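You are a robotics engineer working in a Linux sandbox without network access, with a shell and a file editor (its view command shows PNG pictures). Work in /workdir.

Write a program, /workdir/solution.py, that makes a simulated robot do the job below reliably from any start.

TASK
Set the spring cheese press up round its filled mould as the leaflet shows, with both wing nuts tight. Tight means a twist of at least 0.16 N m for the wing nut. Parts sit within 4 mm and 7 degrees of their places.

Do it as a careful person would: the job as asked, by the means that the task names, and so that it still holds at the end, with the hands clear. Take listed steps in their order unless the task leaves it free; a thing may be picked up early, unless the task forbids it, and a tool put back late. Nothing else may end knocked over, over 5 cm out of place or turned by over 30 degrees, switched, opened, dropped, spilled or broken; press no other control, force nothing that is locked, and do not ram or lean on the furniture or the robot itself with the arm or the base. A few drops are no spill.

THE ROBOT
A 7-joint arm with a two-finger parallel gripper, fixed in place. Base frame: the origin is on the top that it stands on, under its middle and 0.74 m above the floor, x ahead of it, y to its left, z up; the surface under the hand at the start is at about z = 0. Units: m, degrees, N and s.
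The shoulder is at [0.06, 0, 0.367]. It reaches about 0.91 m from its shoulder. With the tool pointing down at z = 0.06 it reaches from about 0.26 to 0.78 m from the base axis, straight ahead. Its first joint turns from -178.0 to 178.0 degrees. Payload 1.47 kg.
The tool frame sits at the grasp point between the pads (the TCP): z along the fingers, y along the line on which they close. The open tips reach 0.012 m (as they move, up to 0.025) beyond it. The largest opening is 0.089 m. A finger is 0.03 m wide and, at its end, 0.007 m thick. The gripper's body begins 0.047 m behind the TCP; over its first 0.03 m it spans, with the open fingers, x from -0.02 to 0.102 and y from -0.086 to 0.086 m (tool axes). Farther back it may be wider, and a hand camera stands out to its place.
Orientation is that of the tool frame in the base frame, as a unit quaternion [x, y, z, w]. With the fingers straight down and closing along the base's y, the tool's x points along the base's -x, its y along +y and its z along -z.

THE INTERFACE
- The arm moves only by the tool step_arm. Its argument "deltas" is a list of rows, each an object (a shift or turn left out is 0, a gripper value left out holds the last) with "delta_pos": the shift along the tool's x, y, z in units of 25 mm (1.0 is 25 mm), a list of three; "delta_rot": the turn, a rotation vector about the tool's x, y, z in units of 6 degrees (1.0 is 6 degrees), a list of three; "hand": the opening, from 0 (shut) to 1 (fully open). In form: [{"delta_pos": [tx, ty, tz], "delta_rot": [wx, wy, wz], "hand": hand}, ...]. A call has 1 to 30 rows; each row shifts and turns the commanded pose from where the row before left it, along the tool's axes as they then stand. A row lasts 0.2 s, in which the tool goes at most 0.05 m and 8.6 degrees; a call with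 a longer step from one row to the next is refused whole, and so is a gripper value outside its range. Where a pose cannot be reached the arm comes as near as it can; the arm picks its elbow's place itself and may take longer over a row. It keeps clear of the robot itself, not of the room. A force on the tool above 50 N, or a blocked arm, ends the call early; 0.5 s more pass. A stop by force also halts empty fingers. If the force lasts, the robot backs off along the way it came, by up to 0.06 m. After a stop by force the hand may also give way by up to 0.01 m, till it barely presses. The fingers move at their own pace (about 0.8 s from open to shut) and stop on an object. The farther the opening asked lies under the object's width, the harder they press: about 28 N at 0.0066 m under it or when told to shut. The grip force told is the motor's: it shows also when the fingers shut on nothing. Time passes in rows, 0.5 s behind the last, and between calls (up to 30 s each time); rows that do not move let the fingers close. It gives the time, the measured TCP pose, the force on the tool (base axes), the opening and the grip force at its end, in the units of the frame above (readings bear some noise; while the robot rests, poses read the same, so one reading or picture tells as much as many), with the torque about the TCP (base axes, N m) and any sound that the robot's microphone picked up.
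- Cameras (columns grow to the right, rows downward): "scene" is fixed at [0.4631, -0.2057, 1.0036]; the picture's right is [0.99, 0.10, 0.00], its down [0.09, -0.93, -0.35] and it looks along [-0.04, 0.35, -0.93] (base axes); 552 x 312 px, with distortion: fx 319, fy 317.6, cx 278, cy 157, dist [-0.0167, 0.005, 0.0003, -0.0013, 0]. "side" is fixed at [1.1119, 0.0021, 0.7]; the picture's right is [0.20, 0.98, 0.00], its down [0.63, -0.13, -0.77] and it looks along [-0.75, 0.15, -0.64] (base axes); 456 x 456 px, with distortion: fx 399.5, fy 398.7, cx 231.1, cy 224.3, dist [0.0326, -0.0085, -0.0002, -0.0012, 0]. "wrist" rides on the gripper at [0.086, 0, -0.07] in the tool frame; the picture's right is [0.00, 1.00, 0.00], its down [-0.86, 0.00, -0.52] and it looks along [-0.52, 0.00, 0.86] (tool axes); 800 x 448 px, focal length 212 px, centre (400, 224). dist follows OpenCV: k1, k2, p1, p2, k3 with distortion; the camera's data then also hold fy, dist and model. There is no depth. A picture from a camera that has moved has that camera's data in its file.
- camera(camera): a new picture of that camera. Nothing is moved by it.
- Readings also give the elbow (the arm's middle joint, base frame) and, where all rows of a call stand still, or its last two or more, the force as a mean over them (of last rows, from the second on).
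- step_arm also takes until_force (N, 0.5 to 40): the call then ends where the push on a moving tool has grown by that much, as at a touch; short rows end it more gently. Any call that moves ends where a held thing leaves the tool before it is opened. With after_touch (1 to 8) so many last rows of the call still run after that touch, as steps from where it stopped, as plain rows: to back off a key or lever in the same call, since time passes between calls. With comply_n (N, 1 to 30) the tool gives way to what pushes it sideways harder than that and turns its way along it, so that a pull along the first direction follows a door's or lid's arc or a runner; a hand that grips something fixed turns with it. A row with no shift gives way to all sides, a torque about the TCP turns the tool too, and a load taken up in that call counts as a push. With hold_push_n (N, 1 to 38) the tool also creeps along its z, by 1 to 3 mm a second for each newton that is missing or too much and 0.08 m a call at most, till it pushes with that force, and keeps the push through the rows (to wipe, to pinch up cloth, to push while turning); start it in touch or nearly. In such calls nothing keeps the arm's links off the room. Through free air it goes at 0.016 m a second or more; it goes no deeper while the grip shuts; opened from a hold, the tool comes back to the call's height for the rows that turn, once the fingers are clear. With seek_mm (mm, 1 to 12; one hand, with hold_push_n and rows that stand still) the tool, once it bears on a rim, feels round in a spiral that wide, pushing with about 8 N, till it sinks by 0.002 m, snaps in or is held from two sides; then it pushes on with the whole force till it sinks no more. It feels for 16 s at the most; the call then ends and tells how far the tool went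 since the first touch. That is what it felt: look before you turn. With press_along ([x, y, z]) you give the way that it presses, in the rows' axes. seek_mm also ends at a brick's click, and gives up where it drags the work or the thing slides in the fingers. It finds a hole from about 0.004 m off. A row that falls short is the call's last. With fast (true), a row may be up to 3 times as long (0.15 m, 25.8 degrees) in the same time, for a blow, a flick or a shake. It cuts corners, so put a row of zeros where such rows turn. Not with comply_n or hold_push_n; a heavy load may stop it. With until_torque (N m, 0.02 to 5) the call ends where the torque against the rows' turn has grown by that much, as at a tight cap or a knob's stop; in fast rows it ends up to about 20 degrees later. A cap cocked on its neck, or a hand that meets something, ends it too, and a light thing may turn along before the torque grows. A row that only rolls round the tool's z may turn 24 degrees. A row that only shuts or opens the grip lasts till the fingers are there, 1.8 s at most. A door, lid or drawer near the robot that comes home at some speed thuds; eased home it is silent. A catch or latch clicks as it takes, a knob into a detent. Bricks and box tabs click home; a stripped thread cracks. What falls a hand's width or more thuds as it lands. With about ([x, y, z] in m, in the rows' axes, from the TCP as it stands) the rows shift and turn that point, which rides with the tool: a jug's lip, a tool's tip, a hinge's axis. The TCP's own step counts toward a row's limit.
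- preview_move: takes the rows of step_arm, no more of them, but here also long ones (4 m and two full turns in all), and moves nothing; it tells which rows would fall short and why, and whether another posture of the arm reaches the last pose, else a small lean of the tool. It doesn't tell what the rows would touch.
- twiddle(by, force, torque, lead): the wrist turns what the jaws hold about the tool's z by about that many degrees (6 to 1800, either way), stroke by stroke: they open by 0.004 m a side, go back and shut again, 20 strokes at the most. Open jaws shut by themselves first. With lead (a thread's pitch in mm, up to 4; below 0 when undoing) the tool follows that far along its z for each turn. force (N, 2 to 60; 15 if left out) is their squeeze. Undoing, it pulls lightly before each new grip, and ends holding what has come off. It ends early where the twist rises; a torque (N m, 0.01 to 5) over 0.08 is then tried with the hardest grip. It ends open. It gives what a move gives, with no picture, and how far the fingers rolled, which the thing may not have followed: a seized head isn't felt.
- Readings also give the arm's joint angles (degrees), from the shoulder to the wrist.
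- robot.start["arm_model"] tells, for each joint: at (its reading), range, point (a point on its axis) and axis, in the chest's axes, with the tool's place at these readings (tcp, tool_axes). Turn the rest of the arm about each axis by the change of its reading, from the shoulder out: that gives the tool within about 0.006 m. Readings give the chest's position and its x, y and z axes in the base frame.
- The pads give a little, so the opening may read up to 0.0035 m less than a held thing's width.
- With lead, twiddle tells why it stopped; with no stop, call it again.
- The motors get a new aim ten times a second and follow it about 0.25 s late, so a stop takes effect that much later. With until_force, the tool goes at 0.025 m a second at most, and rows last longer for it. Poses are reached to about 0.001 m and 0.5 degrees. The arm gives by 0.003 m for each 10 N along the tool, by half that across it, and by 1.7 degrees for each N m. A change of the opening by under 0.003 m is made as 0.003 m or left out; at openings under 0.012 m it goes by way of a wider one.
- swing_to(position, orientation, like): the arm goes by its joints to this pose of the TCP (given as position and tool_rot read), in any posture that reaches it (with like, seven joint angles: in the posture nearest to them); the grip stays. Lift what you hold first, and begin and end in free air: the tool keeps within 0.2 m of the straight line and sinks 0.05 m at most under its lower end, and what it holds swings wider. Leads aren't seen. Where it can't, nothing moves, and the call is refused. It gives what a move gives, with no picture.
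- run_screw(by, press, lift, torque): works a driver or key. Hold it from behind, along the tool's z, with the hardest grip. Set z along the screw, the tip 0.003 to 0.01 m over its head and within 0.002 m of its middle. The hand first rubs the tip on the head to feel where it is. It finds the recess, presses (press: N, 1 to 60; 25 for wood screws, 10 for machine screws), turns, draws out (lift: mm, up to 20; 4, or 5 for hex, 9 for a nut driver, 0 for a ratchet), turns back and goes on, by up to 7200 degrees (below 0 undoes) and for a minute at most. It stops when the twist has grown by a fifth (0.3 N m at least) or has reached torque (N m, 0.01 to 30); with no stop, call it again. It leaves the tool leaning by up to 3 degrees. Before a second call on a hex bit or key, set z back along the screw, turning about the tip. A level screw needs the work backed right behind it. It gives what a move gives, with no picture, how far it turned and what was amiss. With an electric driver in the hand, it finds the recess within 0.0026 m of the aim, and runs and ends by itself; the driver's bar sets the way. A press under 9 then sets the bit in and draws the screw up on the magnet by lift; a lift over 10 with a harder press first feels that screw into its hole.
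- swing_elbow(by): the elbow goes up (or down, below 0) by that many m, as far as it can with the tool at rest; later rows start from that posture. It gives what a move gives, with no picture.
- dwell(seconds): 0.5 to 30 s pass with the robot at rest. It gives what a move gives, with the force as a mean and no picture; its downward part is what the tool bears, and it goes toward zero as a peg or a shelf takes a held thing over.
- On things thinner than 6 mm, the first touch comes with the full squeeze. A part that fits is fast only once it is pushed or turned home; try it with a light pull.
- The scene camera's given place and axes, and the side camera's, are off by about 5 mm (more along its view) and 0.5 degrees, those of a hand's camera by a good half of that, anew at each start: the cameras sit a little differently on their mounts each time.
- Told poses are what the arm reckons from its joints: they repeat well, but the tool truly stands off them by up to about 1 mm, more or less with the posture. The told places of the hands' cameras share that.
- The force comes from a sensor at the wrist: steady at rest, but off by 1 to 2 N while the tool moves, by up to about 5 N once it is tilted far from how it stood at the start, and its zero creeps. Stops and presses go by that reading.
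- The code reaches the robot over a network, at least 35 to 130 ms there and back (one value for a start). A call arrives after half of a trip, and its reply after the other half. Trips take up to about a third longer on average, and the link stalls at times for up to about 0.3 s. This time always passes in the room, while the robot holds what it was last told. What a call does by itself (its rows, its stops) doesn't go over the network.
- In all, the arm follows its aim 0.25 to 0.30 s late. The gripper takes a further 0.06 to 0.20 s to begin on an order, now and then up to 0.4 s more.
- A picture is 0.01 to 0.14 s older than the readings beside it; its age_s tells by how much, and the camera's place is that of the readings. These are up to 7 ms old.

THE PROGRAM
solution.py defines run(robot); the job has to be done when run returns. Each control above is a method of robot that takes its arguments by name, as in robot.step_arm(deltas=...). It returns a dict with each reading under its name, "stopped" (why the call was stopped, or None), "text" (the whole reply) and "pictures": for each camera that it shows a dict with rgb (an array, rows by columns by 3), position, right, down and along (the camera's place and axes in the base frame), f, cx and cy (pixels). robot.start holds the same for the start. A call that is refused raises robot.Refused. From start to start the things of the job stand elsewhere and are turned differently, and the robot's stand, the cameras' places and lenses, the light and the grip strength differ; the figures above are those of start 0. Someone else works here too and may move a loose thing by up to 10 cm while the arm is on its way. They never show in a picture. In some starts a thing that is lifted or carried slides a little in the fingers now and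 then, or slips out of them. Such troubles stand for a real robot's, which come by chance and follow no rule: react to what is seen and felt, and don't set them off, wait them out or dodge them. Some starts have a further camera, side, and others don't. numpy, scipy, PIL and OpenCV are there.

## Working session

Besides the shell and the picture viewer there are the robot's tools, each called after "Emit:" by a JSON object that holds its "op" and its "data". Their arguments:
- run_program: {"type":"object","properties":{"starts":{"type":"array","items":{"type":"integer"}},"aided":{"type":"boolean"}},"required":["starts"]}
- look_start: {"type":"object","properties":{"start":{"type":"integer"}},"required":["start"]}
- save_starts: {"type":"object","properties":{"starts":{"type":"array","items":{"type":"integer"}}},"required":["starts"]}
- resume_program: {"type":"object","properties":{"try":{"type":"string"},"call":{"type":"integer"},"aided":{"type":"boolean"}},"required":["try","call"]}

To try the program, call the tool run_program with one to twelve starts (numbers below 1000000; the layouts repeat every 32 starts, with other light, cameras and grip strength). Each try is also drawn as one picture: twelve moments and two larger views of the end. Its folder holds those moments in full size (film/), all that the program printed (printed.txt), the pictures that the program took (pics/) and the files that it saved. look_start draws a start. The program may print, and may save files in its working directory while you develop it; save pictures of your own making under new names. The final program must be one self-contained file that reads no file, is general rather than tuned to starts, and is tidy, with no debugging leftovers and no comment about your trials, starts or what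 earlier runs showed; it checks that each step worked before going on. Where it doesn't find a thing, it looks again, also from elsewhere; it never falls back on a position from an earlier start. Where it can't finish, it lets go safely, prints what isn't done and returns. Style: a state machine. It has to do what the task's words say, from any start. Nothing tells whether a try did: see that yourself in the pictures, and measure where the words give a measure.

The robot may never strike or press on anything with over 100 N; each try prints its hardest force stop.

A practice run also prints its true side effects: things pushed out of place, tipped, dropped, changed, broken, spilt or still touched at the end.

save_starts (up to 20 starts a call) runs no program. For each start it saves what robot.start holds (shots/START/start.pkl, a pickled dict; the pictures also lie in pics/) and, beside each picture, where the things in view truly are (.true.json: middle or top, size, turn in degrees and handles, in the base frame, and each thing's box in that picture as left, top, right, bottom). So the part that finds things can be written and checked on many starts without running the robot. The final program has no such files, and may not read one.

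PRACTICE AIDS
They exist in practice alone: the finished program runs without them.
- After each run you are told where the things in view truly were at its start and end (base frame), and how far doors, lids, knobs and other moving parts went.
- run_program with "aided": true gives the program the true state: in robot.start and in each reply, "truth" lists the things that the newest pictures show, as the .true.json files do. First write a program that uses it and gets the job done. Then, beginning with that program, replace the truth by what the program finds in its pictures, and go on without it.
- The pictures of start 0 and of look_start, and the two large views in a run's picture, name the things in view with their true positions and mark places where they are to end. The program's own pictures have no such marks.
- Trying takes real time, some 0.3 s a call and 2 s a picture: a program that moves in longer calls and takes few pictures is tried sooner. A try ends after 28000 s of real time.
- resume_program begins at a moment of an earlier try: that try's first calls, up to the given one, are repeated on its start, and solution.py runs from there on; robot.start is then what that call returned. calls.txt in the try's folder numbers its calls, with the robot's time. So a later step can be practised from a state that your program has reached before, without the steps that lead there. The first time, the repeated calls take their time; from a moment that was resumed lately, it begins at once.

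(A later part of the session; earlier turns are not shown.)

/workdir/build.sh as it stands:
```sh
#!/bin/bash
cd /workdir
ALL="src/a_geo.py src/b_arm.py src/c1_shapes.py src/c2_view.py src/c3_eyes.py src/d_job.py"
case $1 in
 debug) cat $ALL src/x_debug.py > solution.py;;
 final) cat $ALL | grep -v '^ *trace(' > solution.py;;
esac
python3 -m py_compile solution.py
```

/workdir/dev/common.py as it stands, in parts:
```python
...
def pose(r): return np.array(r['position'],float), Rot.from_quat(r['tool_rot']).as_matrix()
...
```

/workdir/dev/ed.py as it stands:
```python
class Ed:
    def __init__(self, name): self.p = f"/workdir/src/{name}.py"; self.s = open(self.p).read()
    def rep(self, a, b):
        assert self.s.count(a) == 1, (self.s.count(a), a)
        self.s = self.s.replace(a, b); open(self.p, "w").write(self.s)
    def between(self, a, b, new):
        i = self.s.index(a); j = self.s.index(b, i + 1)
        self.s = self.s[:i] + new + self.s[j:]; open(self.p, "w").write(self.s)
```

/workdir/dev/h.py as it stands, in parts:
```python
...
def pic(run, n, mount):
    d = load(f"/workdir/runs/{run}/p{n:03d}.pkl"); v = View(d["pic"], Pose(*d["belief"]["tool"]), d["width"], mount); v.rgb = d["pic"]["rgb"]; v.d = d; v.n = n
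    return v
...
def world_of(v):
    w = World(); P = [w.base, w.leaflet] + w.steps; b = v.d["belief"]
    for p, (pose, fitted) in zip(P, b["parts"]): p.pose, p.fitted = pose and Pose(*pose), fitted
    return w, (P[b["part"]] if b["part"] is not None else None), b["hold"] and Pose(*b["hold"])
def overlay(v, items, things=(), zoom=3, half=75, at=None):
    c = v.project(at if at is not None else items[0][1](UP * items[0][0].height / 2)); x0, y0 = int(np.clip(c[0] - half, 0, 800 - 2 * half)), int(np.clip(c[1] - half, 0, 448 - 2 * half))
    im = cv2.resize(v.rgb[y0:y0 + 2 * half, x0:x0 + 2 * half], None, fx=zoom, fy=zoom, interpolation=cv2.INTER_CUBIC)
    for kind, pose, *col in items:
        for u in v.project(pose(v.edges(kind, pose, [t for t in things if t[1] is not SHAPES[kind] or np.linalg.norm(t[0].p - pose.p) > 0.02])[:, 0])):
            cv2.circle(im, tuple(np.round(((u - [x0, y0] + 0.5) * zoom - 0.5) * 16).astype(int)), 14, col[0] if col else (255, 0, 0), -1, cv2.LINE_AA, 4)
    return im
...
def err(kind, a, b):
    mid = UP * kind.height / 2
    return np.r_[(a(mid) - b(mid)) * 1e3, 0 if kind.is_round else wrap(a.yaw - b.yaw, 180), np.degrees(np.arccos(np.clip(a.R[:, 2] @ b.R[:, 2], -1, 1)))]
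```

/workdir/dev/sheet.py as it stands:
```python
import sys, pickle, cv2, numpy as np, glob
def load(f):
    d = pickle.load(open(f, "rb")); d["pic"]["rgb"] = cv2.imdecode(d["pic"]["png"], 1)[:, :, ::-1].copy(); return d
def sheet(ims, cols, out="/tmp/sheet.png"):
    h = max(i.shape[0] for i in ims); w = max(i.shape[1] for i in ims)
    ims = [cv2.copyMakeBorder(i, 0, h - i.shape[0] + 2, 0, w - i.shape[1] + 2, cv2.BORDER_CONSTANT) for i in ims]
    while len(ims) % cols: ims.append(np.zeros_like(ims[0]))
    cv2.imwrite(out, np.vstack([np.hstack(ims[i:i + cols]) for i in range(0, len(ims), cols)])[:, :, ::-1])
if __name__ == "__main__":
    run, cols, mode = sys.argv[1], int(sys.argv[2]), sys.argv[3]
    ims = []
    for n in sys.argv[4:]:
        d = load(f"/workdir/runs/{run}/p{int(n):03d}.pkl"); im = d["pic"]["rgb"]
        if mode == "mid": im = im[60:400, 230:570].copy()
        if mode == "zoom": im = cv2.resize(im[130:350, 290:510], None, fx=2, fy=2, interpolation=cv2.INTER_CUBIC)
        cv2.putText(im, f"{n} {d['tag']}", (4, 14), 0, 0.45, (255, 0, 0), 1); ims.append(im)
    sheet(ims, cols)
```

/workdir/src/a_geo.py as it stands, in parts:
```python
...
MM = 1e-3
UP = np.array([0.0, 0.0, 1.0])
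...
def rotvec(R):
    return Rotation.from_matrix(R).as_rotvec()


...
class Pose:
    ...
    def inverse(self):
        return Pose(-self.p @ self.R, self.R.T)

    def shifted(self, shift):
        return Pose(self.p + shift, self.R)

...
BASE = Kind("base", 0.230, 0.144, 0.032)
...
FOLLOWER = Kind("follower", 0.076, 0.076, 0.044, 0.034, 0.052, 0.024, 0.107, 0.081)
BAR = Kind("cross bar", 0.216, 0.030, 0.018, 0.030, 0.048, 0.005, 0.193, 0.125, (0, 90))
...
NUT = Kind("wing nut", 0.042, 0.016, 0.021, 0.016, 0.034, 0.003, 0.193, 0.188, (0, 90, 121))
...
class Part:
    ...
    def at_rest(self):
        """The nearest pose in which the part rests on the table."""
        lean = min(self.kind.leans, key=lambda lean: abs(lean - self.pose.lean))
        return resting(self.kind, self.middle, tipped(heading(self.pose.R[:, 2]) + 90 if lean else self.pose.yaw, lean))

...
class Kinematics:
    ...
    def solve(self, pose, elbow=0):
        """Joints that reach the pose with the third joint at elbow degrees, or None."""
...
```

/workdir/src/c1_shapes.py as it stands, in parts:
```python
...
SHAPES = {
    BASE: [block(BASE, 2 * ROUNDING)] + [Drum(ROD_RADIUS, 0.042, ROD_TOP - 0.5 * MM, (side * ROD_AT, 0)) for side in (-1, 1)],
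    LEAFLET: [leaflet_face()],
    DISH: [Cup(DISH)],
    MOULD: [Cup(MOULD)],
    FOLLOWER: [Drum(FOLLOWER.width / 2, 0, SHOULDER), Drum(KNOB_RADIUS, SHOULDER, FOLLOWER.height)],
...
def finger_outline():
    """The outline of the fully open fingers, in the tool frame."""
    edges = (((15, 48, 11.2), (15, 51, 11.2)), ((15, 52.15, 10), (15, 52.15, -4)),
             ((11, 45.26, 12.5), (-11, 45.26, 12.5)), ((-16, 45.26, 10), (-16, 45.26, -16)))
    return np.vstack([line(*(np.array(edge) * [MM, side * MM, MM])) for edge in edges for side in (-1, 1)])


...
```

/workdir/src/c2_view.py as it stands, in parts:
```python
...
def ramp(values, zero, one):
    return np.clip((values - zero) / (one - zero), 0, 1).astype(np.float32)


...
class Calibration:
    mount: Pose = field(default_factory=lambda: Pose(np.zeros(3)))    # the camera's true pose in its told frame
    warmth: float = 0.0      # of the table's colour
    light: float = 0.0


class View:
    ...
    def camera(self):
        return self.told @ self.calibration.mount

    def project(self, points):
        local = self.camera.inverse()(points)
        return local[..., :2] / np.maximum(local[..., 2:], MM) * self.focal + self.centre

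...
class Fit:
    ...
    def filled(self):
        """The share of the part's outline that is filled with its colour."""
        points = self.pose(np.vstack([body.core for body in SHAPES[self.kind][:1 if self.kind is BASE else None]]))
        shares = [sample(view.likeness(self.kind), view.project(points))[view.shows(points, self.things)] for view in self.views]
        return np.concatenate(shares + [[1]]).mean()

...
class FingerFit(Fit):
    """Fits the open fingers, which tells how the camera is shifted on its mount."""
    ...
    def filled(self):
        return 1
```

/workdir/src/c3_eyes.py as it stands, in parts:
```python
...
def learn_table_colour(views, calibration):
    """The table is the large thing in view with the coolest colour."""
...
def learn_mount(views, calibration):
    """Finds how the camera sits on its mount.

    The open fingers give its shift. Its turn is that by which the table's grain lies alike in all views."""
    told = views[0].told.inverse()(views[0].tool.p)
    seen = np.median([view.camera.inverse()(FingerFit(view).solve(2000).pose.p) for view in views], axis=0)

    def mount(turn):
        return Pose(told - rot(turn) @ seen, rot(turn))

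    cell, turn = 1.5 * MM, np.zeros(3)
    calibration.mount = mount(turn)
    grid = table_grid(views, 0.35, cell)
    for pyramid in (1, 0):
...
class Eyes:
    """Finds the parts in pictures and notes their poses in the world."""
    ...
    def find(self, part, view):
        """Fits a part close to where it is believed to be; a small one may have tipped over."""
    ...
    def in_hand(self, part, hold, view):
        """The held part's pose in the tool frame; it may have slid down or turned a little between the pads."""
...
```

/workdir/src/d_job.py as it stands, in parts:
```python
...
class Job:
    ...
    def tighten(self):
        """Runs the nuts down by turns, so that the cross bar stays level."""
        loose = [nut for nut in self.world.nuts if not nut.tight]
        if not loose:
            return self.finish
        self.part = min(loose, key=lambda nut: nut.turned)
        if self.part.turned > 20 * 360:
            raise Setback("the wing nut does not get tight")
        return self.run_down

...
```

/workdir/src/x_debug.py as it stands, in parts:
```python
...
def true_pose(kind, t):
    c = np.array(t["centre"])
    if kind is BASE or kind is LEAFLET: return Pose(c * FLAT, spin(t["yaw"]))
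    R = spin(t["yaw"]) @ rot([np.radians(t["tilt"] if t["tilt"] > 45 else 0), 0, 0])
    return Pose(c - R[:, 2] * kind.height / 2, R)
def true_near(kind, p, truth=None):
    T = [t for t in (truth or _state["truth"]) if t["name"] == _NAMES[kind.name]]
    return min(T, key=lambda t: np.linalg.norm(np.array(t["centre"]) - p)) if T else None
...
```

```bash
cd /workdir && sed -n '471,522p' runs/025_start131/log.txt | cut -c1-220; python3 dev/sheet.py 025_start131 3 mid 61 62 63 64 65 71; cd dev; cat > b14.py <<'EOF'
from h import *
run=sys.argv[1]
for ns in (range(1,5),range(5,11),range(int(sys.argv[2]),int(sys.argv[2])+6)):
    m=Calibration(); V=[pic(run,n,m) for n in ns]
    for v in V:
        f=FingerFit(v).solve(2000); print(v.n, round(v.d["width"],4), np.round((v.camera.inverse()(f.pose.p)-v.told.inverse()(v.tool.p))*1e3,2), round(f.quality,2))
    print()
EOF
python3 b14.py 025_start131 65
```

```text
STATE relocate wing nut
  415.9 follow p [0.5217 0.2557 0.1399] e [-0.2 -0.5  0.4] [-0.1  0.2  0.1] F [ 0.2  0.2 -0.3] T [-0.02  0.05  0.01] w 0.0415 [ 30  27  -1 115   1  39 116]   
  417.6 swing p [0.5602 0.1271 0.1407] e [0.4 0.2 0.7] [ 0.  -0.1 -0. ] F [-0.3  0.5 -0.3] T [-0.07 -0.02  0.01] w 0.0415 [ 15  25  -1 118   1  38  71]   
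  418.4 follow p [0.5601 0.1271 0.1242] e [ 0.3  0.2 -0. ] [ 0.  -0.1 -0. ] F [ 0.   0.4 -0.1] T [-0.05  0.02  0.02] w 0.0415 [ 15  27  -1 118   1  35  71]   
  419.6 follow p [0.5607 0.1274 0.0492] e [ 0.9  0.5 -0. ] [ 0.  -0.1 -0. ] F [ 0.2  0.2 -0.3] T [-0.02  0.04  0.02] w 0.0415 [ 15  37  -1 116   1  26  71]   
  423.0 follow p [0.5602 0.127  0.0243] e [0. 0. 0.] [0. 0. 0.] F [0.4 0.6 0.2] T [-0.07  0.03  0.02] w 0.0415 [ 15  41  -1 115   2  24  71] stopped in row 13: the force on the tool changed by as much as was ask  [('unti
  424.3 set_jaws p [0.5602 0.127  0.0242] e [ 0.   0.  -0.1] [0. 0. 0.] F [0.1 0.4 0.1] T [-0.06  0.03  0.02] w 0.0545 [ 15  41  -1 115   2  24  71]   
  425.6 follow p [0.5593 0.1266 0.1233] e [-0.9 -0.4 -1. ] [-0.2 -0.  -0. ] F [-0.2  0.4 -0.3] T [-0.07 -0.01  0.02] w 0.0545 [ 16  27  -2 118   1  35  71]   
  PIC 61 
  FIT wing nut q 0.48 err [-2.   0.5 -0. ] yaw 5.5 lean 90/90
STATE plan wing nut
STATE pick wing nut
  426.6 set_jaws p [0.5599 0.1267 0.1243] e [-0.3 -0.3 -0. ] [-0.2 -0.  -0. ] F [-0.1  0.5 -0.1] T [-0.08  0.    0.02] w 0.0545 [ 16  27  -2 118   1  35  71]   
  431.0 swing p [0.5532 0.1292 0.1237] e [ 0.3 -0.3  0.2] [ 0.   0.1 -0.1] F [0.1 0.4 0.2] T [-0.06  0.03  0.02] w 0.0545 [  16   26   -2  119    1   35 -115]   
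  PIC 62 
  FIT wing nut q 0.24 err [-1.6  1.  -0. ] yaw -3.7 lean 90/90
  434.9 follow p [0.555  0.1312 0.0541] e [0.2 0.1 0.6] [-0.1  0.1 -0.1] F [0.  0.5 0.3] T [-0.06  0.02  0.03] w 0.0545 [  17   36   -2  118    3   27 -106]   [('until_force', 8)]
  PIC 63 
  FIT wing nut q 0.37 err [-1.   1.3 -0. ] yaw -4.6 lean 90/90
  437.5 follow p [0.556  0.132  0.0242] e [0.5 0.6 0.7] [ 0.1  0.1 -0.1] F [0.1 0.3 0.1] T [-0.05  0.03  0.02] w 0.0545 [  17   41   -2  116    3   24 -106]   [('until_force', 8)]
  438.9 set_jaws p [0.5556 0.1316 0.0242] e [0.1 0.2 0.7] [-0.1  0.1 -0.1] F [0.3 0.1 0.8] T [-0.06  0.03  0.03] w 0.0413 [  17   41   -2  116    3   24 -106]   
  439.9 follow p [0.555  0.1317 0.0484] e [-0.5  0.3 -0.1] [ 0.   0.3 -0.1] F [ 0.2  0.2 -0.6] T [-0.02  0.06  0.02] w 0.0413 [  17   37   -2  117    3   26 -105]   
STATE stand_up wing nut
  442.1 follow p [0.5549 0.1312 0.1402] e [-0.6 -0.2  0.3] [ 0.1  0.1 -0.1] F [ 0.3  0.4 -0.4] T [-0.07  0.06  0.02] w 0.0413 [  19   24   -4  119    3   37 -105]   
  446.9 swing p [0.5848 0.1474 0.1398] e [ 0.6  0.  -0.2] [ 0.  -0.1  0.2] F [ 0.3 -0.3 -0.1] T [0.   0.07 0.06] w 0.0413 [  5  48   0 137 -23 -70  -2]   
  447.7 follow p [0.5843 0.1471 0.1309] e [ 0.1 -0.3  0.6] [ 0.1 -0.2 -0.1] F [ 0.  -0.1  0. ] T [-0.01  0.06  0.01] w 0.0413 [  5  50   0 136 -22 -71  -3]   
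  448.9 follow p [0.5844 0.1476 0.0555] e [0.2 0.2 0.2] [ 0.  -0.1 -0.2] F [ 0.6 -0.4 -0.4] T [0.01 0.06 0.08] w 0.0413 [  5  65   1 126 -21 -75  -5]   
  452.3 follow p [0.5845 0.1479 0.0297] e [0.3 0.5 0.4] [ 0.  -0.1 -0.2] F [ 0.7 -0.2 -0.2] T [0.02 0.06 0.07] w 0.032 [  5  70   1 122 -21 -76  -6]   [('until_force', 3)]
  453.5 set_jaws p [0.5843 0.1477 0.0294] e [0.1 0.3 0.1] [ 0.  -0.1 -0.2] F [ 0.5 -0.1  0. ] T [0.   0.07 0.05] w 0.0545 [  5  70   1 122 -21 -76  -6]   
  454.9 follow p [0.5833 0.1474 0.129 ] e [-0.9  0.  -0.3] [-0.   0.1 -0.2] F [ 0.  -0.4  0.1] T [0.01 0.04 0.05] w 0.0545 [  4  50   1 136 -22 -70  -3]   
  PIC 64 
  FIT wing nut q 0.04 err [12.8 13.3 -3. ] yaw 33.7 lean 90/0
SETBACK the wing nut is not where it was
STATE recover wing nut
  456.5 rest p [0.584  0.1475 0.1292] e [-0.2  0.1 -0.1] [-0.1 -0.1 -0.1] F [ 0.3 -0.4  0. ] T [0.02 0.05 0.07] w 0.0545 [  4  50   1 136 -22 -70  -3]   
  458.9 follow p [0.5842 0.1468 0.2631] e [ 0.2 -0.7  0.1] [-0.   0.1  0. ] F [-0.2 -0.1  0.4] T [-0.03  0.07  0.01] w 0.0545 [  2  22   2 146 -27 -54   5]   
STATE survey wing nut
  460.1 set_jaws p [0.5843 0.1468 0.2632] e [ 0.3 -0.7  0.2] [0. 0. 0.] F [-0.2 -0.1  0.4] T [-0.02  0.06  0.01] w 0.0887 [  2  22   2 146 -28 -54   5]   
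  PIC 65 
  464.8 swing p [0.3886 0.1478 0.3096] e [ 0.2  0.1 -0.4] [ 0.1 -0.2  0.4] F [-0.3  0.4  0. ] T [-0.05 -0.02  0.03] w 0.0887 [ 24 -20   1 140   0  60  34]   
  PIC 66 
  467.4 swing p [0.4357 0.2097 0.3101] e [ 0.3 -0.2  0.1] [ 0.2  0.1 -0.1] F [ 0.1 -0.2  0.1] T [0.01 0.05 0.04] w 0.0887 [ 27 -21  -1 151  33  26 -55]   
  PIC 67 
  469.7 swing p [0.2964 0.3949 0.3102] e [ 0.9 -0.3  0.2] [0.1 0.2 0.1] F [-0.3 -0.2  0.1] T [ 0.01 -0.01 -0.01] w 0.0887 [ 55 -15   1 145  35  26 -56]   
  PIC 68 
  471.3 swing p [0.0977 0.4278 0.31  ] e [ 0.2 -0.7  0. ] [-0.2 -0.2 -0.4] F [0.  0.2 0. ] T [-0.03  0.01  0.02] w 0.0887 [ 81 -21   1 151  34  26 -55]   
  PIC 69 
  473.6 swing p [0.0913 0.3589 0.3099] e [-0.1  0.2 -0.1] [ 0.   0.  -0.1] F [-0.4  0.1 -0.1] T [-0.01 -0.04  0.02] w 0.0887 [ 84 -20   1 140   0  60 -85]   
  PIC 70 
  MOUNT [ 1.1797 -4.2592  4.0681] [-0.3256 -0.044  -0.1565] -0.034999999999999594 4.680792
  CANDIDATES base [0.54, 0.16, 0.06, 0.0, 0.04, 0.07]
  CANDIDATES leaflet [0.34, 0.03, 0.02, 0.01, 0.02, 0.01]
1 0.0887 [-0.57  2.01 -4.22] 0.79
2 0.0887 [-0.12  1.71 -3.73] 0.75
3 0.0887 [-0.4   1.69 -4.05] 0.81
4 0.0887 [-0.87  1.84 -4.08] 0.81

5 0.0887 [-1.07  1.65 -3.86] 0.8
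6 0.0887 [-0.46  2.49 -3.54] 0.6
7 0.0887 [-1.12  3.05 -3.89] 0.8
8 0.0887 [-1.25  3.2  -3.89] 0.74
9 0.0887 [-1.3   2.58 -3.75] 0.79
10 0.0887 [-0.84  1.78 -3.89] 0.81

65 0.0887 [-1.21  3.66 -3.82] 0.81
66 0.0887 [-1.1   3.1  -4.12] 0.71
67 0.0887 [-1.56  2.9  -4.04] 0.81
68 0.0887 [-1.4   2.85 -4.02] 0.79
69 0.0887 [-1.25  2.26 -3.58] 0.7
70 0.0887 [-0.43  1.66 -4.07] 0.77
```

View /tmp/sheet.png

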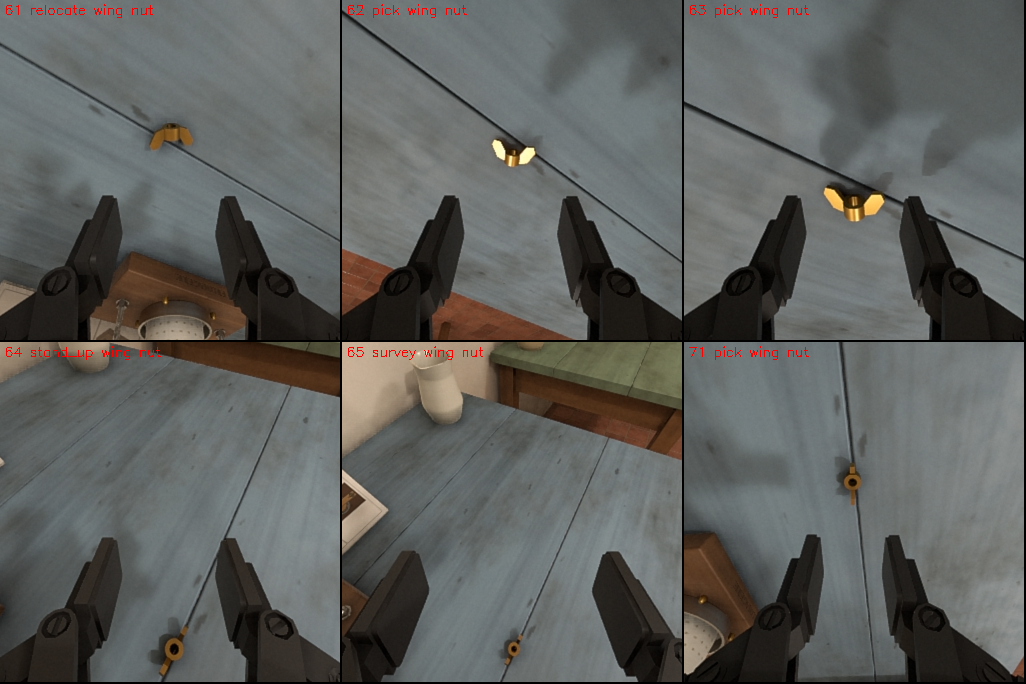

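```bash
cd /workdir/dev; cat > b15.py <<'EOF'
from h import *
run=sys.argv[1]; ims=[]
for n in map(int,sys.argv[2:]):
    m=Calibration(); v=pic(run,n,m); f=FingerFit(v).solve(2000)
    x0,y0,Z=270,235,4
    im=cv2.resize(v.rgb[y0:y0+75,x0:x0+260],None,fx=Z,fy=Z,interpolation=cv2.INTER_CUBIC)
    im=(255*(im/255.)**0.6).astype(np.uint8)
    for u in v.project(f.pose(finger_outline()[:,0])):
        cv2.circle(im, tuple(np.round(((u - [x0, y0] + 0.5) * Z - 0.5) * 16).astype(int)), 16, (255,0,0), -1, cv2.LINE_AA, 4)
    cv2.putText(im,f"{n} {np.round((v.camera.inverse()(f.pose.p)-v.told.inverse()(v.tool.p))*1e3,2)} {np.round(np.degrees(rotvec(v.tool.R.T@f.pose.R)),2)}",(300,20),0,0.6,(255,255,0),2); ims.append(im)
    print(n, v.told.inverse()(v.tool.p)*1e3, np.degrees(rotvec(v.told.R.T@v.tool.R)))
sheet(ims,1)
EOF
python3 b15.py 025_start131 5 7 65 70
```

```text
5 [  0.32  38.65 103.78] [ 24.27  24.36 -87.59]
7 [  0.36  37.27 103.74] [ 24.45  24.44 -87.63]
65 [  0.43  36.64 103.7 ] [ 24.52  24.54 -87.66]
70 [ -0.31  38.7  103.91] [ 24.28  24.35 -87.62]
```

View /tmp/sheet.png

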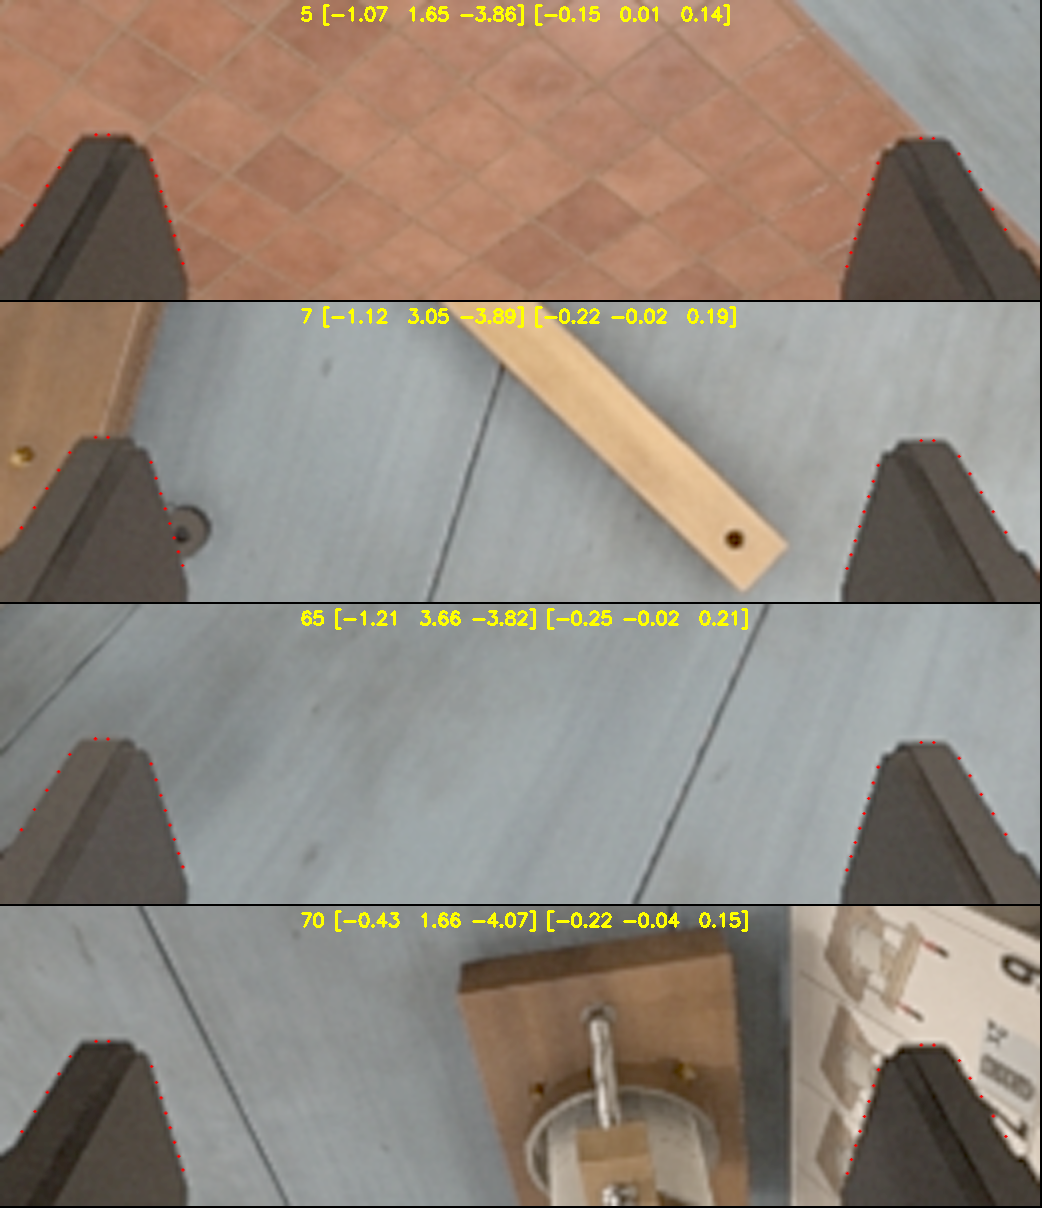

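```bash
cd /workdir/dev; cat > b16.py <<'EOF'
from h import *
for run in sys.argv[1:]:
    A=[];b=[];Ar=[];br=[]
    for f in sorted(glob.glob(f"/workdir/runs/{run}/p*.pkl")):
        d=pickle.load(open(f,"rb")); p=d["pic"]; tool=Pose(*d["belief"]["tool"])
        told=Pose(np.array(p["position"]),Rotation.from_matrix(np.transpose([p["right"],p["down"],p["along"]])).as_matrix())
        rel=tool.inverse()@told
        if not b: R0=rel.R
        A.append(np.c_[np.eye(3),tool.R.T]); b.append(rel.p*1e3); br.append(np.degrees(rotvec(rel.R@R0.T)))
    A=np.vstack(A)
    for name,y in (("pos",np.array(b)),("rot",np.array(br))):
        x=np.linalg.lstsq(A,y.ravel(),rcond=None)[0]; r=(y.ravel()-A@x).reshape(-1,3)
        print(run,name,"std",y.std(0),"tool",x[:3],"base",x[3:],"resid",r.std(0))
EOF
python3 b16.py 025_start131 025_start128 025_start129 025_start130 025_start137 025_start139; cat ../runs/025_start131/pics/008_wrist.json | head -c 900
```

```text
025_start131 pos std [0.41 0.32 0.29] tool [ 86.23   0.03 -69.97] base [-0.37  0.22 -0.85] resid [0.15 0.22 0.26]
025_start131 rot std [0.09 0.09 0.05] tool [-0.02 -0.12 -0.04] base [-0.    0.11  0.01] resid [0.05 0.05 0.05]
025_start128 pos std [0.34 0.42 0.32] tool [ 86.25  -0.   -69.65] base [ 0.17  0.44 -0.57] resid [0.22 0.26 0.32]
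025_start128 rot std [0.07 0.06 0.05] tool [-0.06  0.06 -0.03] base [-0.06 -0.05 -0.1 ] resid [0.05 0.05 0.05]
025_start129 pos std [0.39 0.28 0.24] tool [ 86.24   0.03 -69.95] base [-0.37 -0.18 -0.85] resid [0.17 0.19 0.22]
025_start129 rot std [0.05 0.06 0.05] tool [-0.04 -0.    0.03] base [-0.01 -0.    0.04] resid [0.05 0.06 0.05]
025_start130 pos std [0.3  0.33 0.21] tool [ 86.2    0.01 -69.77] base [ 0.39  0.03 -0.59] resid [0.18 0.2  0.2 ]
025_start130 rot std [0.06 0.05 0.05] tool [ 0.08 -0.    0.01] base [ 0.05  0.01 -0.05] resid [0.05 0.04 0.05]
025_start137 pos std [0.46 0.39 0.32] tool [ 86.25   0.03 -69.81] base [ 0.42  0.29 -0.87] resid [0.22 0.23 0.31]
025_start137 rot std [0.05 0.08 0.06] tool [ 0.07 -0.08  0.06] base [ 0.03 -0.   -0.02] resid [0.05 0.07 0.06]
025_start139 pos std [0.32 0.32 0.27] tool [ 86.25  -0.01 -69.98] base [-0.34  0.03 -0.69] resid [0.21 0.21 0.26]
025_start139 rot std [0.05 0.05 0.05] tool [ 0.02  0.05 -0.06] base [ 0.01 -0.03 -0.05] resid [0.05 0.05 0.05]cat: ../runs/025_start131/pics/008_wrist.json: No such file or directory
```

```bash
cd /workdir && cp src/c3_eyes.py /tmp/c3_old.py && cp src/c2_view.py /tmp/c2_old.py && python3 - <<'EOF'
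import sys; sys.path.insert(0,'dev')
from ed import Ed
e=Ed('c2_view')
e.rep('''    warmth: float = 0.0      # of the table's colour
    light: float = 0.0
''','''    warmth: float = 0.0      # of the table's colour
    light: float = 0.0
    offset: np.ndarray = field(default_factory=lambda: np.zeros(3))    # of the tool's told places from the camera's
''')
e.rep('''        return self.told @ self.calibration.mount
''','''        return (self.told @ self.calibration.mount).shifted(self.calibration.offset)
''')
e=Ed('c3_eyes')
e.rep('''    told = views[0].told.inverse()(views[0].tool.p)
''','''    rows = np.vstack([np.c_[view.told.R, np.eye(3)] for view in views] + [0.2 * np.eye(6)[3:]])
    to_tool = np.concatenate([view.tool.p - view.told.p for view in views] + [np.zeros(3)])
    told, calibration.offset = np.linalg.lstsq(rows, to_tool, rcond=None)[0].reshape(2, 3)
''')
EOF
cd dev; cat > b17.py <<'EOF'
from h import *
for run in sys.argv[1:]:
    m=Calibration(); V=[pic(run,n,m) for n in range(5,11)]; learn_table_colour(V,m); learn_mount(V,m)
    told=np.linalg.lstsq(np.vstack([np.c_[v.told.R, np.eye(3)] for v in V] + [0.2 * np.eye(6)[3:]]), np.concatenate([v.tool.p - v.told.p for v in V] + [np.zeros(3)]), rcond=None)[0][:3]
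    cals={"D":m}
    for name,t in (("A",V[0].told.inverse()(V[0].tool.p)),("B",np.median([v.told.inverse()(v.tool.p) for v in V],0))):
        cals[name]=Calibration(Pose(m.mount.p+t-told,m.mount.R),m.warmth,m.light)
    E={k:{"pick":[],"base":[],"hand":[],"rel":[]} for k in cals}
    for f in sorted(glob.glob(f"/workdir/runs/{run}/p*.pkl"))[10:]:
        n=int(f[-7:-4]); tag=pickle.load(open(f,"rb"))["tag"].split()[0]
        if tag not in ("pick","align","run_down"): continue
        for k,c in cals.items():
            v=pic(run,n,c); w,part,hold=world_of(v); eyes=Eyes(None,w)
            def e(kind,pose):
                t=true_near(kind,pose(UP*kind.height/2),v.d["truth"]); return None if t is None else err(kind,pose,true_pose(kind,t))[:3]
            try:
                if tag=="pick": eyes.find(part,v); r=e(part.kind,part.pose); r is not None and E[k]["pick"].append(r)
                else:
                    h=None
                    if tag=="align": h=e(part.kind,v.tool@eyes.in_hand(part,hold,v))
                    eyes.find(w.base,v); r=e(BASE,w.base.pose)
                    if r is not None: E[k]["base"].append(r)
                    if h is not None and r is not None and part.rod: E[k]["hand"].append(h); E[k]["rel"].append(r-h)
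            except Setback: pass
    print(run, "offset", m.offset*1e3)
    for k in "ABD": print("  ",k,*[f"{n} {np.mean(x,0)[:2]}±{np.linalg.norm(np.std(x,0)[:2]):.2f}" for n,x in E[k].items()], "hand z %.2f"%np.mean(E[k]["hand"],0)[2])
EOF
export OMP_NUM_THREADS=1; (python3 b17.py 025_start131 025_start128 025_start129 025_start134 > /tmp/o1 &  python3 b17.py 025_start130 025_start137 025_start139 025_start135 > /tmp/o2; wait); cat /tmp/o1 /tmp/o2
```

```text
025_start131 offset [ 0.53 -0.13  0.75]
   A pick [-1.53  0.6 ]±0.73 base [-1.31  0.3 ]±0.91 hand [-1.22  0.73]±1.10 rel [ 0.01 -0.94]±1.00 hand z -0.12
   B pick [-1.19  0.81]±1.19 base [-1.33  0.84]±0.99 hand [-1.14  0.88]±1.02 rel [ 0.05 -0.28]±0.97 hand z -1.23
   D pick [-0.89  0.71]±0.86 base [-1.06  0.44]±0.85 hand [-1.   0.8]±1.09 rel [ 0.02 -0.65]±1.04 hand z -0.65
025_start128 offset [-0.4  -0.36  0.8 ]
   A pick [0.34 0.04]±1.04 base [ 0.17 -0.23]±0.79 hand [0.58 0.16]±1.08 rel [-0.12 -0.31]±1.04 hand z -0.01
   B pick [ 0.39 -0.13]±0.97 base [ 0.35 -0.33]±0.64 hand [ 0.59 -0.04]±0.95 rel [-0.05 -0.3 ]±0.92 hand z 0.00
   D pick [-0.02 -0.62]±0.94 base [-0.01 -0.76]±0.60 hand [ 0.54 -0.5 ]±0.94 rel [-0.41 -0.29]±0.92 hand z 0.19
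025_start129 offset [0.56 0.25 0.42]
   A pick [-0.23  0.04]±0.70 base [-0.11 -0.32]±0.46 hand [-0.53  0.1 ]±1.04 rel [ 0.37 -0.31]±1.04 hand z 0.30
   B pick [-0.01 -0.43]±0.60 base [ 0.26 -0.3 ]±0.54 hand [-0.45  0.08]±0.97 rel [ 0.82 -0.21]±1.13 hand z -0.46
   D pick [ 0.26 -0.15]±0.60 base [ 0.71 -0.26]±0.47 hand [-0.37 -0.03]±0.94 rel [ 1.16 -0.21]±1.02 hand z -0.60
025_start134 offset [ 0.5  -0.36  0.43]
   A pick [-0.39  0.59]±0.55 base [-0.72  0.65]±0.57 hand [-0.51  0.49]±0.53 rel [-0.34 -0.05]±0.71 hand z -0.41
   B pick [-0.18  0.37]±0.94 base [-0.13  0.87]±0.60 hand [-0.33  0.48]±0.63 rel [0.21 0.41]±0.83 hand z -1.41
   D pick [0.22 0.04]±0.70 base [0.24 0.38]±0.55 hand [ 0.05 -0.05]±0.66 rel [0.18 0.35]±0.85 hand z -1.05
025_start130 offset [-0.24 -0.1   0.26]
   A pick [0.5  0.18]±0.73 base [0.4  0.62]±0.53 hand [0.27 0.31]±0.78 rel [0.19 0.37]±0.92 hand z -0.14
   B pick [0.47 0.11]±0.67 base [0.37 0.46]±0.49 hand [0.27 0.25]±0.78 rel [0.19 0.2 ]±0.89 hand z 0.08
   D pick [0.2  0.01]±0.66 base [0.03 0.35]±0.45 hand [-0.09  0.18]±0.78 rel [0.19 0.13]±0.84 hand z 0.14
025_start137 offset [-0.49 -0.37  0.79]
   A pick [1.14 0.47]±0.93 base [0.47 0.59]±0.87 hand [-0.06  0.29]±0.72 rel [0.07 0.14]±0.92 hand z -0.26
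   B pick [0.79 0.05]±0.84 base [1.1  0.06]±0.66 hand [ 0.81 -0.4 ]±0.75 rel [0.22 0.32]±0.87 hand z -0.33
   D pick [ 0.42 -0.23]±0.77 base [ 0.48 -0.09]±0.62 hand [ 0.43 -0.19]±0.77 rel [-0.08 -0.01]±0.89 hand z 0.11
025_start139 offset [ 0.28 -0.19  1.  ]
   A pick [-0.28  0.17]±0.73 base [-0.29 -0.14]±0.84 hand [-0.11 -0.1 ]±0.69 rel [-0.39 -0.26]±0.89 hand z -0.33
   B pick [0.07 0.02]±0.79 base [-0.09  0.04]±0.85 hand [-0.11  0.02]±0.70 rel [-0.11  0.  ]±0.88 hand z -0.94
   D pick [ 0.21 -0.01]±0.70 base [ 0.05 -0.12]±0.77 hand [ 0.07 -0.15]±0.71 rel [-0.2  -0.07]±0.93 hand z -0.69
025_start135 offset [-0.23  0.27  0.73]
   A pick [-0.45 -0.31]±1.01 base [-1.24 -0.2 ]±0.76 hand [-0.66  0.06]±0.97 rel [-0.51 -0.36]±1.06 hand z -0.65
   B pick [-0.44 -0.25]±1.05 base [-1.27 -0.19]±0.73 hand [-0.71  0.04]±0.96 rel [-0.48 -0.36]±1.07 hand z -0.75
   D pick [-0.82 -0.07]±0.95 base [-1.48 -0.05]±0.71 hand [-0.9   0.04]±0.95 rel [-0.43 -0.21]±1.15 hand z -0.56
```

```bash
cd /workdir/dev; cat > b18.py <<'EOF'
from h import *
run="025_start131"
for ns in (range(5,11),range(65,71)):
    m=Calibration(); V=[pic(run,n,m) for n in ns]; learn_table_colour(V,m); learn_mount(V,m); print(m.mount.p*1e3,np.degrees(rotvec(m.mount.R)),m.offset*1e3)
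ims=[]
for n in (61,62,63):
    v=pic(run,n,m); w,part,hold=world_of(v); eyes=Eyes(None,w)
    fit=eyes.fit(part,part.at_rest(),[v],5*MM,10,tries=2000); print(n,fit.quality,fit.filled(), err(NUT,fit.pose,true_pose(NUT,true_near(NUT,part.middle,v.d["truth"]))))
    px=v.project(fit.pose(np.vstack([b.core for b in SHAPES[NUT]]))).round().astype(int)
    print(v.rgb[px[::9,1],px[::9,0]].tolist())
    ims.append(overlay(v,[(NUT,fit.pose)],zoom=6,half=35))
sheet(ims,3)
EOF
python3 b18.py
```

```text
[ 0.67 -2.87  4.59] [-0.14 -0.05 -0.23] [ 0.53 -0.13  0.75]
[ 0.66 -3.22  4.89] [-0.17 -0.   -0.2 ] [ 0.54 -0.37  0.91]
61 0.4777891845636646 0.9902047521324568 [-1.07 -0.33 -0.03  5.5   5.51]
[[138, 102, 52], [81, 60, 26], [128, 85, 30], [89, 64, 29], [129, 85, 29], [132, 90, 33], [131, 87, 32], [129, 90, 40], [134, 89, 33], [135, 95, 46], [134, 91, 35]]
62 0.23844828232839527 0.477830723689128 [-1.47  1.12 -0.03 -3.71  3.71]
[[174, 126, 55], [255, 246, 179], [147, 114, 65], [129, 83, 26], [142, 101, 40], [253, 250, 187], [255, 250, 194], [254, 250, 183], [255, 251, 201], [255, 251, 194], [255, 253, 202]]
63 0.36242982301903365 0.9901637309981931 [-1.1   1.65 -0.02 -4.51  4.51]
[[209, 162, 89], [61, 43, 5], [101, 67, 22], [120, 78, 27], [112, 87, 33], [255, 203, 98], [253, 215, 111], [251, 192, 87], [255, 205, 101], [247, 187, 84], [255, 205, 101]]
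```

View /tmp/sheet.png

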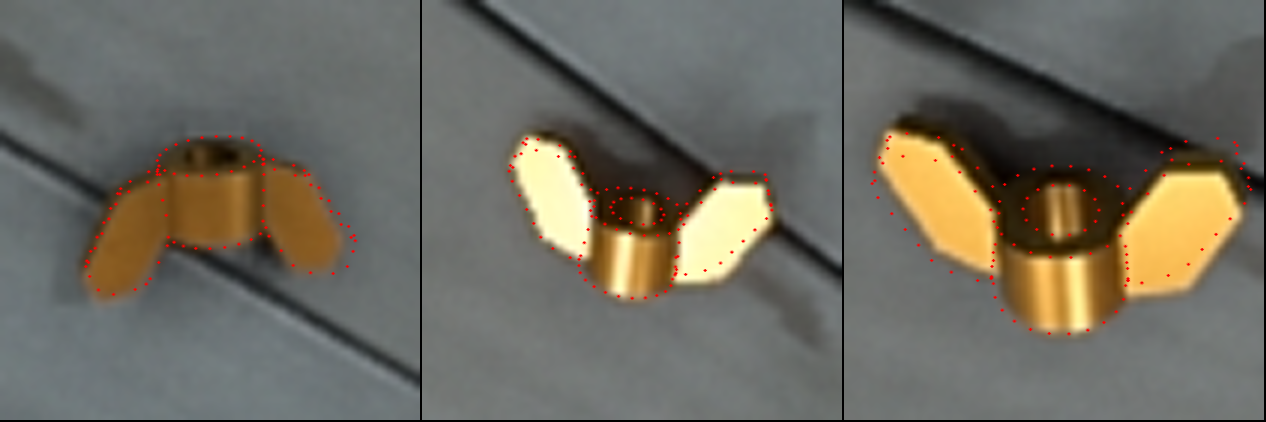

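```bash
cd /workdir && python3 - <<'EOF'
import sys; sys.path.insert(0,'dev')
from ed import Ed
e=Ed('c2_view')
e.rep('''        if kind in (BASE, FOLLOWER, BAR, NUT):
            return ramp(warmer, 0.25, 0.42)
''','''        if kind in (BASE, FOLLOWER, BAR, NUT):
            glint = ramp(self.light, np.log(215), np.log(235)) if kind is NUT else 0
            return np.maximum(ramp(warmer, 0.25, 0.42), glint)
''')
EOF
cd dev; python3 b18.py | grep -v '^\[\['; cat par2.sh; cat b4.py b9.py
```

```text
[ 0.67 -2.87  4.59] [-0.14 -0.05 -0.23] [ 0.53 -0.13  0.75]
[ 0.66 -3.22  4.89] [-0.17 -0.   -0.2 ] [ 0.54 -0.37  0.91]
61 0.4777891845636646 0.9902047521324568 [-1.07 -0.33 -0.03  5.5   5.51]
62 0.43742168862064357 0.8765570462070486 [-1.47  1.12 -0.03 -3.71  3.71]
63 0.36242982301903365 0.9901637309981931 [-1.1   1.65 -0.02 -4.51  4.51]
cd /workdir/dev; export OMP_NUM_THREADS=1 OPENBLAS_NUM_THREADS=1; s=$1; shift
python3 $s 0 "$@" > /tmp/o0 2>&1 & python3 $s 1 "$@" > /tmp/o1 2>&1; wait; cat /tmp/o0 /tmp/o1
from b2 import *
import h
from h import _NAMES
LOG = []
h.trace = lambda *a: LOG.append(a)
for run, ns in all_groups(sys.argv[2])[int(sys.argv[1])::2]:
    c = cal_of(run, ns); V = [pic(run, n, c) for n in ns]; w, _, _ = world_of(V[0]); e = Eyes(None, w); e.calibration = c
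    LOG.clear(); t0 = time.time(); e.search(V); T = truths(V); text = f"{run[4:]:8s} {ns[0]:3d} {time.time() - t0:.0f}s"
    for a in LOG:
        if a[0] == "  CANDIDATES":
            k = KINDS[a[1]]; n = max(1, sum(p.kind is k and not p.fitted for p in w.steps)); m = sorted(a[2], reverse=True) + [0, 0, 0]
            text += f" {a[1][-6:][:3]} {m[n - 1]:.2f}/{m[n]:.2f}"
    for p in [w.base, w.leaflet] + w.steps:
        if p.fitted: continue
        if p.pose is None: text += f"\n    {p.kind.name} NONE"; continue
        E = [err(p.kind, p.pose, t) for k, t in T if k is p.kind]
        d = min(E, key=lambda d: np.linalg.norm(d[:3])) if E else np.full(5, 999)
        if np.linalg.norm(d[:3]) > 6 or abs(d[3]) > 12 or 10 < d[4] < 170: text += f"\n    {p.kind.name} {d}"
    print(text, flush=True)
from b2 import *
import h
LOG = []
h.trace = lambda *a: LOG.append(a)
def pic2(run, n, c, gain, sig, noise):
    d = load(f"/workdir/runs/{run}/p{n:03d}.pkl"); im = d["pic"]["rgb"].astype(np.float32) * gain
    if sig: im = blur(im, sig)
    d["pic"]["rgb"] = np.clip(im + np.random.default_rng(n).normal(size=im.shape) * noise, 0, 255).astype(np.uint8)
    v = View(d["pic"], Pose(*d["belief"]["tool"]), d["width"], c); v.d = d; return v
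CASES = [(r, g) for r in ("021_start13", "022_start28", "021_start24", "022_start26") for g in ((1, 0, 0), (1.25, 0, 0), (0.7, 0, 3), (1, 0.8, 3))]
for run, g in CASES[int(sys.argv[1])::2]:
    c = Calibration(); V = [pic2(run, n, c, *g) for n in range(5, 11)]; w = World(); e = Eyes(None, w); e.calibration = c
    LOG.clear(); e.search(V); T = truths(V); text = f"{run[4:]:8s} {g}"
    for a in LOG:
        if a[0] == "  CANDIDATES":
            k = KINDS[a[1]]; n = max(1, sum(p.kind is k and not p.fitted for p in w.steps)); m = sorted(a[2], reverse=True) + [0, 0, 0]
            text += f" {a[1][-6:][:3]} {m[n - 1]:.2f}/{m[n]:.2f}"
    for p in [w.base, w.leaflet] + w.steps:
        if p.pose is None: text += f"\n    {p.kind.name} NONE"; continue
        E = [err(p.kind, p.pose, t) for k, t in T if k is p.kind]
        d = min(E, key=lambda d: np.linalg.norm(d[:3])) if E else np.full(5, 999)
        if np.linalg.norm(d[:3]) > 6 or abs(d[3]) > 12 or 10 < d[4] < 170: text += f"\n    {p.kind.name} {d}"
    print(text, flush=True)
```

```bash
cd /workdir && bash dev/par2.sh b9.py; ./build.sh debug
```

```text
start13  (1, 0, 0) bas 0.58/0.06 eaf 0.28/0.09 ss  0.84/0.32 llo 0.70/0.12 p d 0.53/0.15 mou 0.71/0.07 ng  0.50/0.12 col 0.78/0.19 spr 0.22/0.05
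start13  (0.7, 0, 3) bas 0.57/0.06 eaf 0.17/0.09 ss  0.83/0.18 llo 0.69/0.12 p d 0.38/0.14 mou 0.65/0.06 ng  0.47/0.12 col 0.76/0.16 spr 0.21/0.06
start28  (1, 0, 0) bas 0.56/0.03 eaf 0.33/0.05 ss  0.81/0.17 llo 0.61/0.05 p d 0.44/0.12 mou 0.59/0.08 ng  0.50/0.10 col 0.74/0.15 spr 0.31/0.02
start28  (0.7, 0, 3) bas 0.54/0.02 eaf 0.31/0.04 ss  0.80/0.18 llo 0.60/0.05 p d 0.34/0.11 mou 0.55/0.09 ng  0.45/0.10 col 0.72/0.10 spr 0.31/0.03
start24  (1, 0, 0) bas 0.54/0.03 eaf 0.28/0.05 ss  0.54/0.27 llo 0.56/0.14 p d 0.32/0.15 mou 0.51/0.11 ng  0.40/0.12 col 0.45/0.15 spr 0.31/0.13
start24  (0.7, 0, 3) bas 0.52/0.03 eaf 0.25/0.05 ss  0.53/0.21 llo 0.54/0.09 p d 0.31/0.16 mou 0.47/0.10 ng  0.39/0.13 col 0.43/0.13 spr 0.29/0.13
start26  (1, 0, 0) bas 0.53/0.02 eaf 0.23/0.03 ss  0.69/0.13 llo 0.64/0.15 p d 0.30/0.15 mou 0.58/0.13 ng  0.47/0.17 col 0.67/0.20 spr 0.30/0.10
start26  (0.7, 0, 3) bas 0.52/0.02 eaf 0.20/0.03 ss  0.69/0.11 llo 0.63/0.15 p d 0.29/0.17 mou 0.56/0.14 ng  0.46/0.15 col 0.63/0.19 spr 0.28/0.10
start13  (1.25, 0, 0) bas 0.60/0.03 eaf 0.32/0.08 ss  0.61/0.31 llo 0.70/0.05 p d 0.52/0.15 mou 0.71/0.05 ng  0.49/0.12 col 0.79/0.18 spr 0.16/0.05
start13  (1, 0.8, 3) bas 0.52/0.03 eaf 0.22/0.06 ss  0.77/0.29 llo 0.64/0.15 p d 0.41/0.14 mou 0.59/0.06 ng  0.42/0.13 col 0.79/0.15 spr 0.16/0.05
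start28  (1.25, 0, 0) bas 0.57/0.03 eaf 0.31/0.04 ss  0.77/0.18 llo 0.62/0.06 p d 0.44/0.14 mou 0.63/0.04 ng  0.49/0.11 col 0.74/0.16 spr 0.30/0.08
start28  (1, 0.8, 3) bas 0.51/0.02 eaf 0.26/0.03 ss  0.73/0.15 llo 0.56/0.05 p d 0.34/0.10 mou 0.49/0.15 ng  0.43/0.09 col 0.67/0.11 spr 0.26/0.07
start24  (1.25, 0, 0) bas 0.55/0.03 eaf 0.28/0.05 ss  0.54/0.14 llo 0.57/0.14 p d 0.34/0.15 mou 0.52/0.11 ng  0.41/0.12 col 0.44/0.16 spr 0.32/0.13
start24  (1, 0.8, 3) bas 0.50/0.03 eaf 0.23/0.04 ss  0.51/0.27 llo 0.51/0.05 p d 0.27/0.16 mou 0.44/0.10 ng  0.37/0.12 col 0.36/0.13 spr 0.21/0.11
start26  (1.25, 0, 0) bas 0.55/0.02 eaf 0.23/0.03 ss  0.70/0.13 llo 0.65/0.17 p d 0.35/0.16 mou 0.58/0.16 ng  0.47/0.14 col 0.67/0.21 spr 0.31/0.10
start26  (1, 0.8, 3) bas 0.50/0.02 eaf 0.19/0.02 ss  0.68/0.12 llo 0.59/0.15 p d 0.26/0.16 mou 0.50/0.13 ng  0.43/0.14 col 0.57/0.19 spr 0.16/0.08
```

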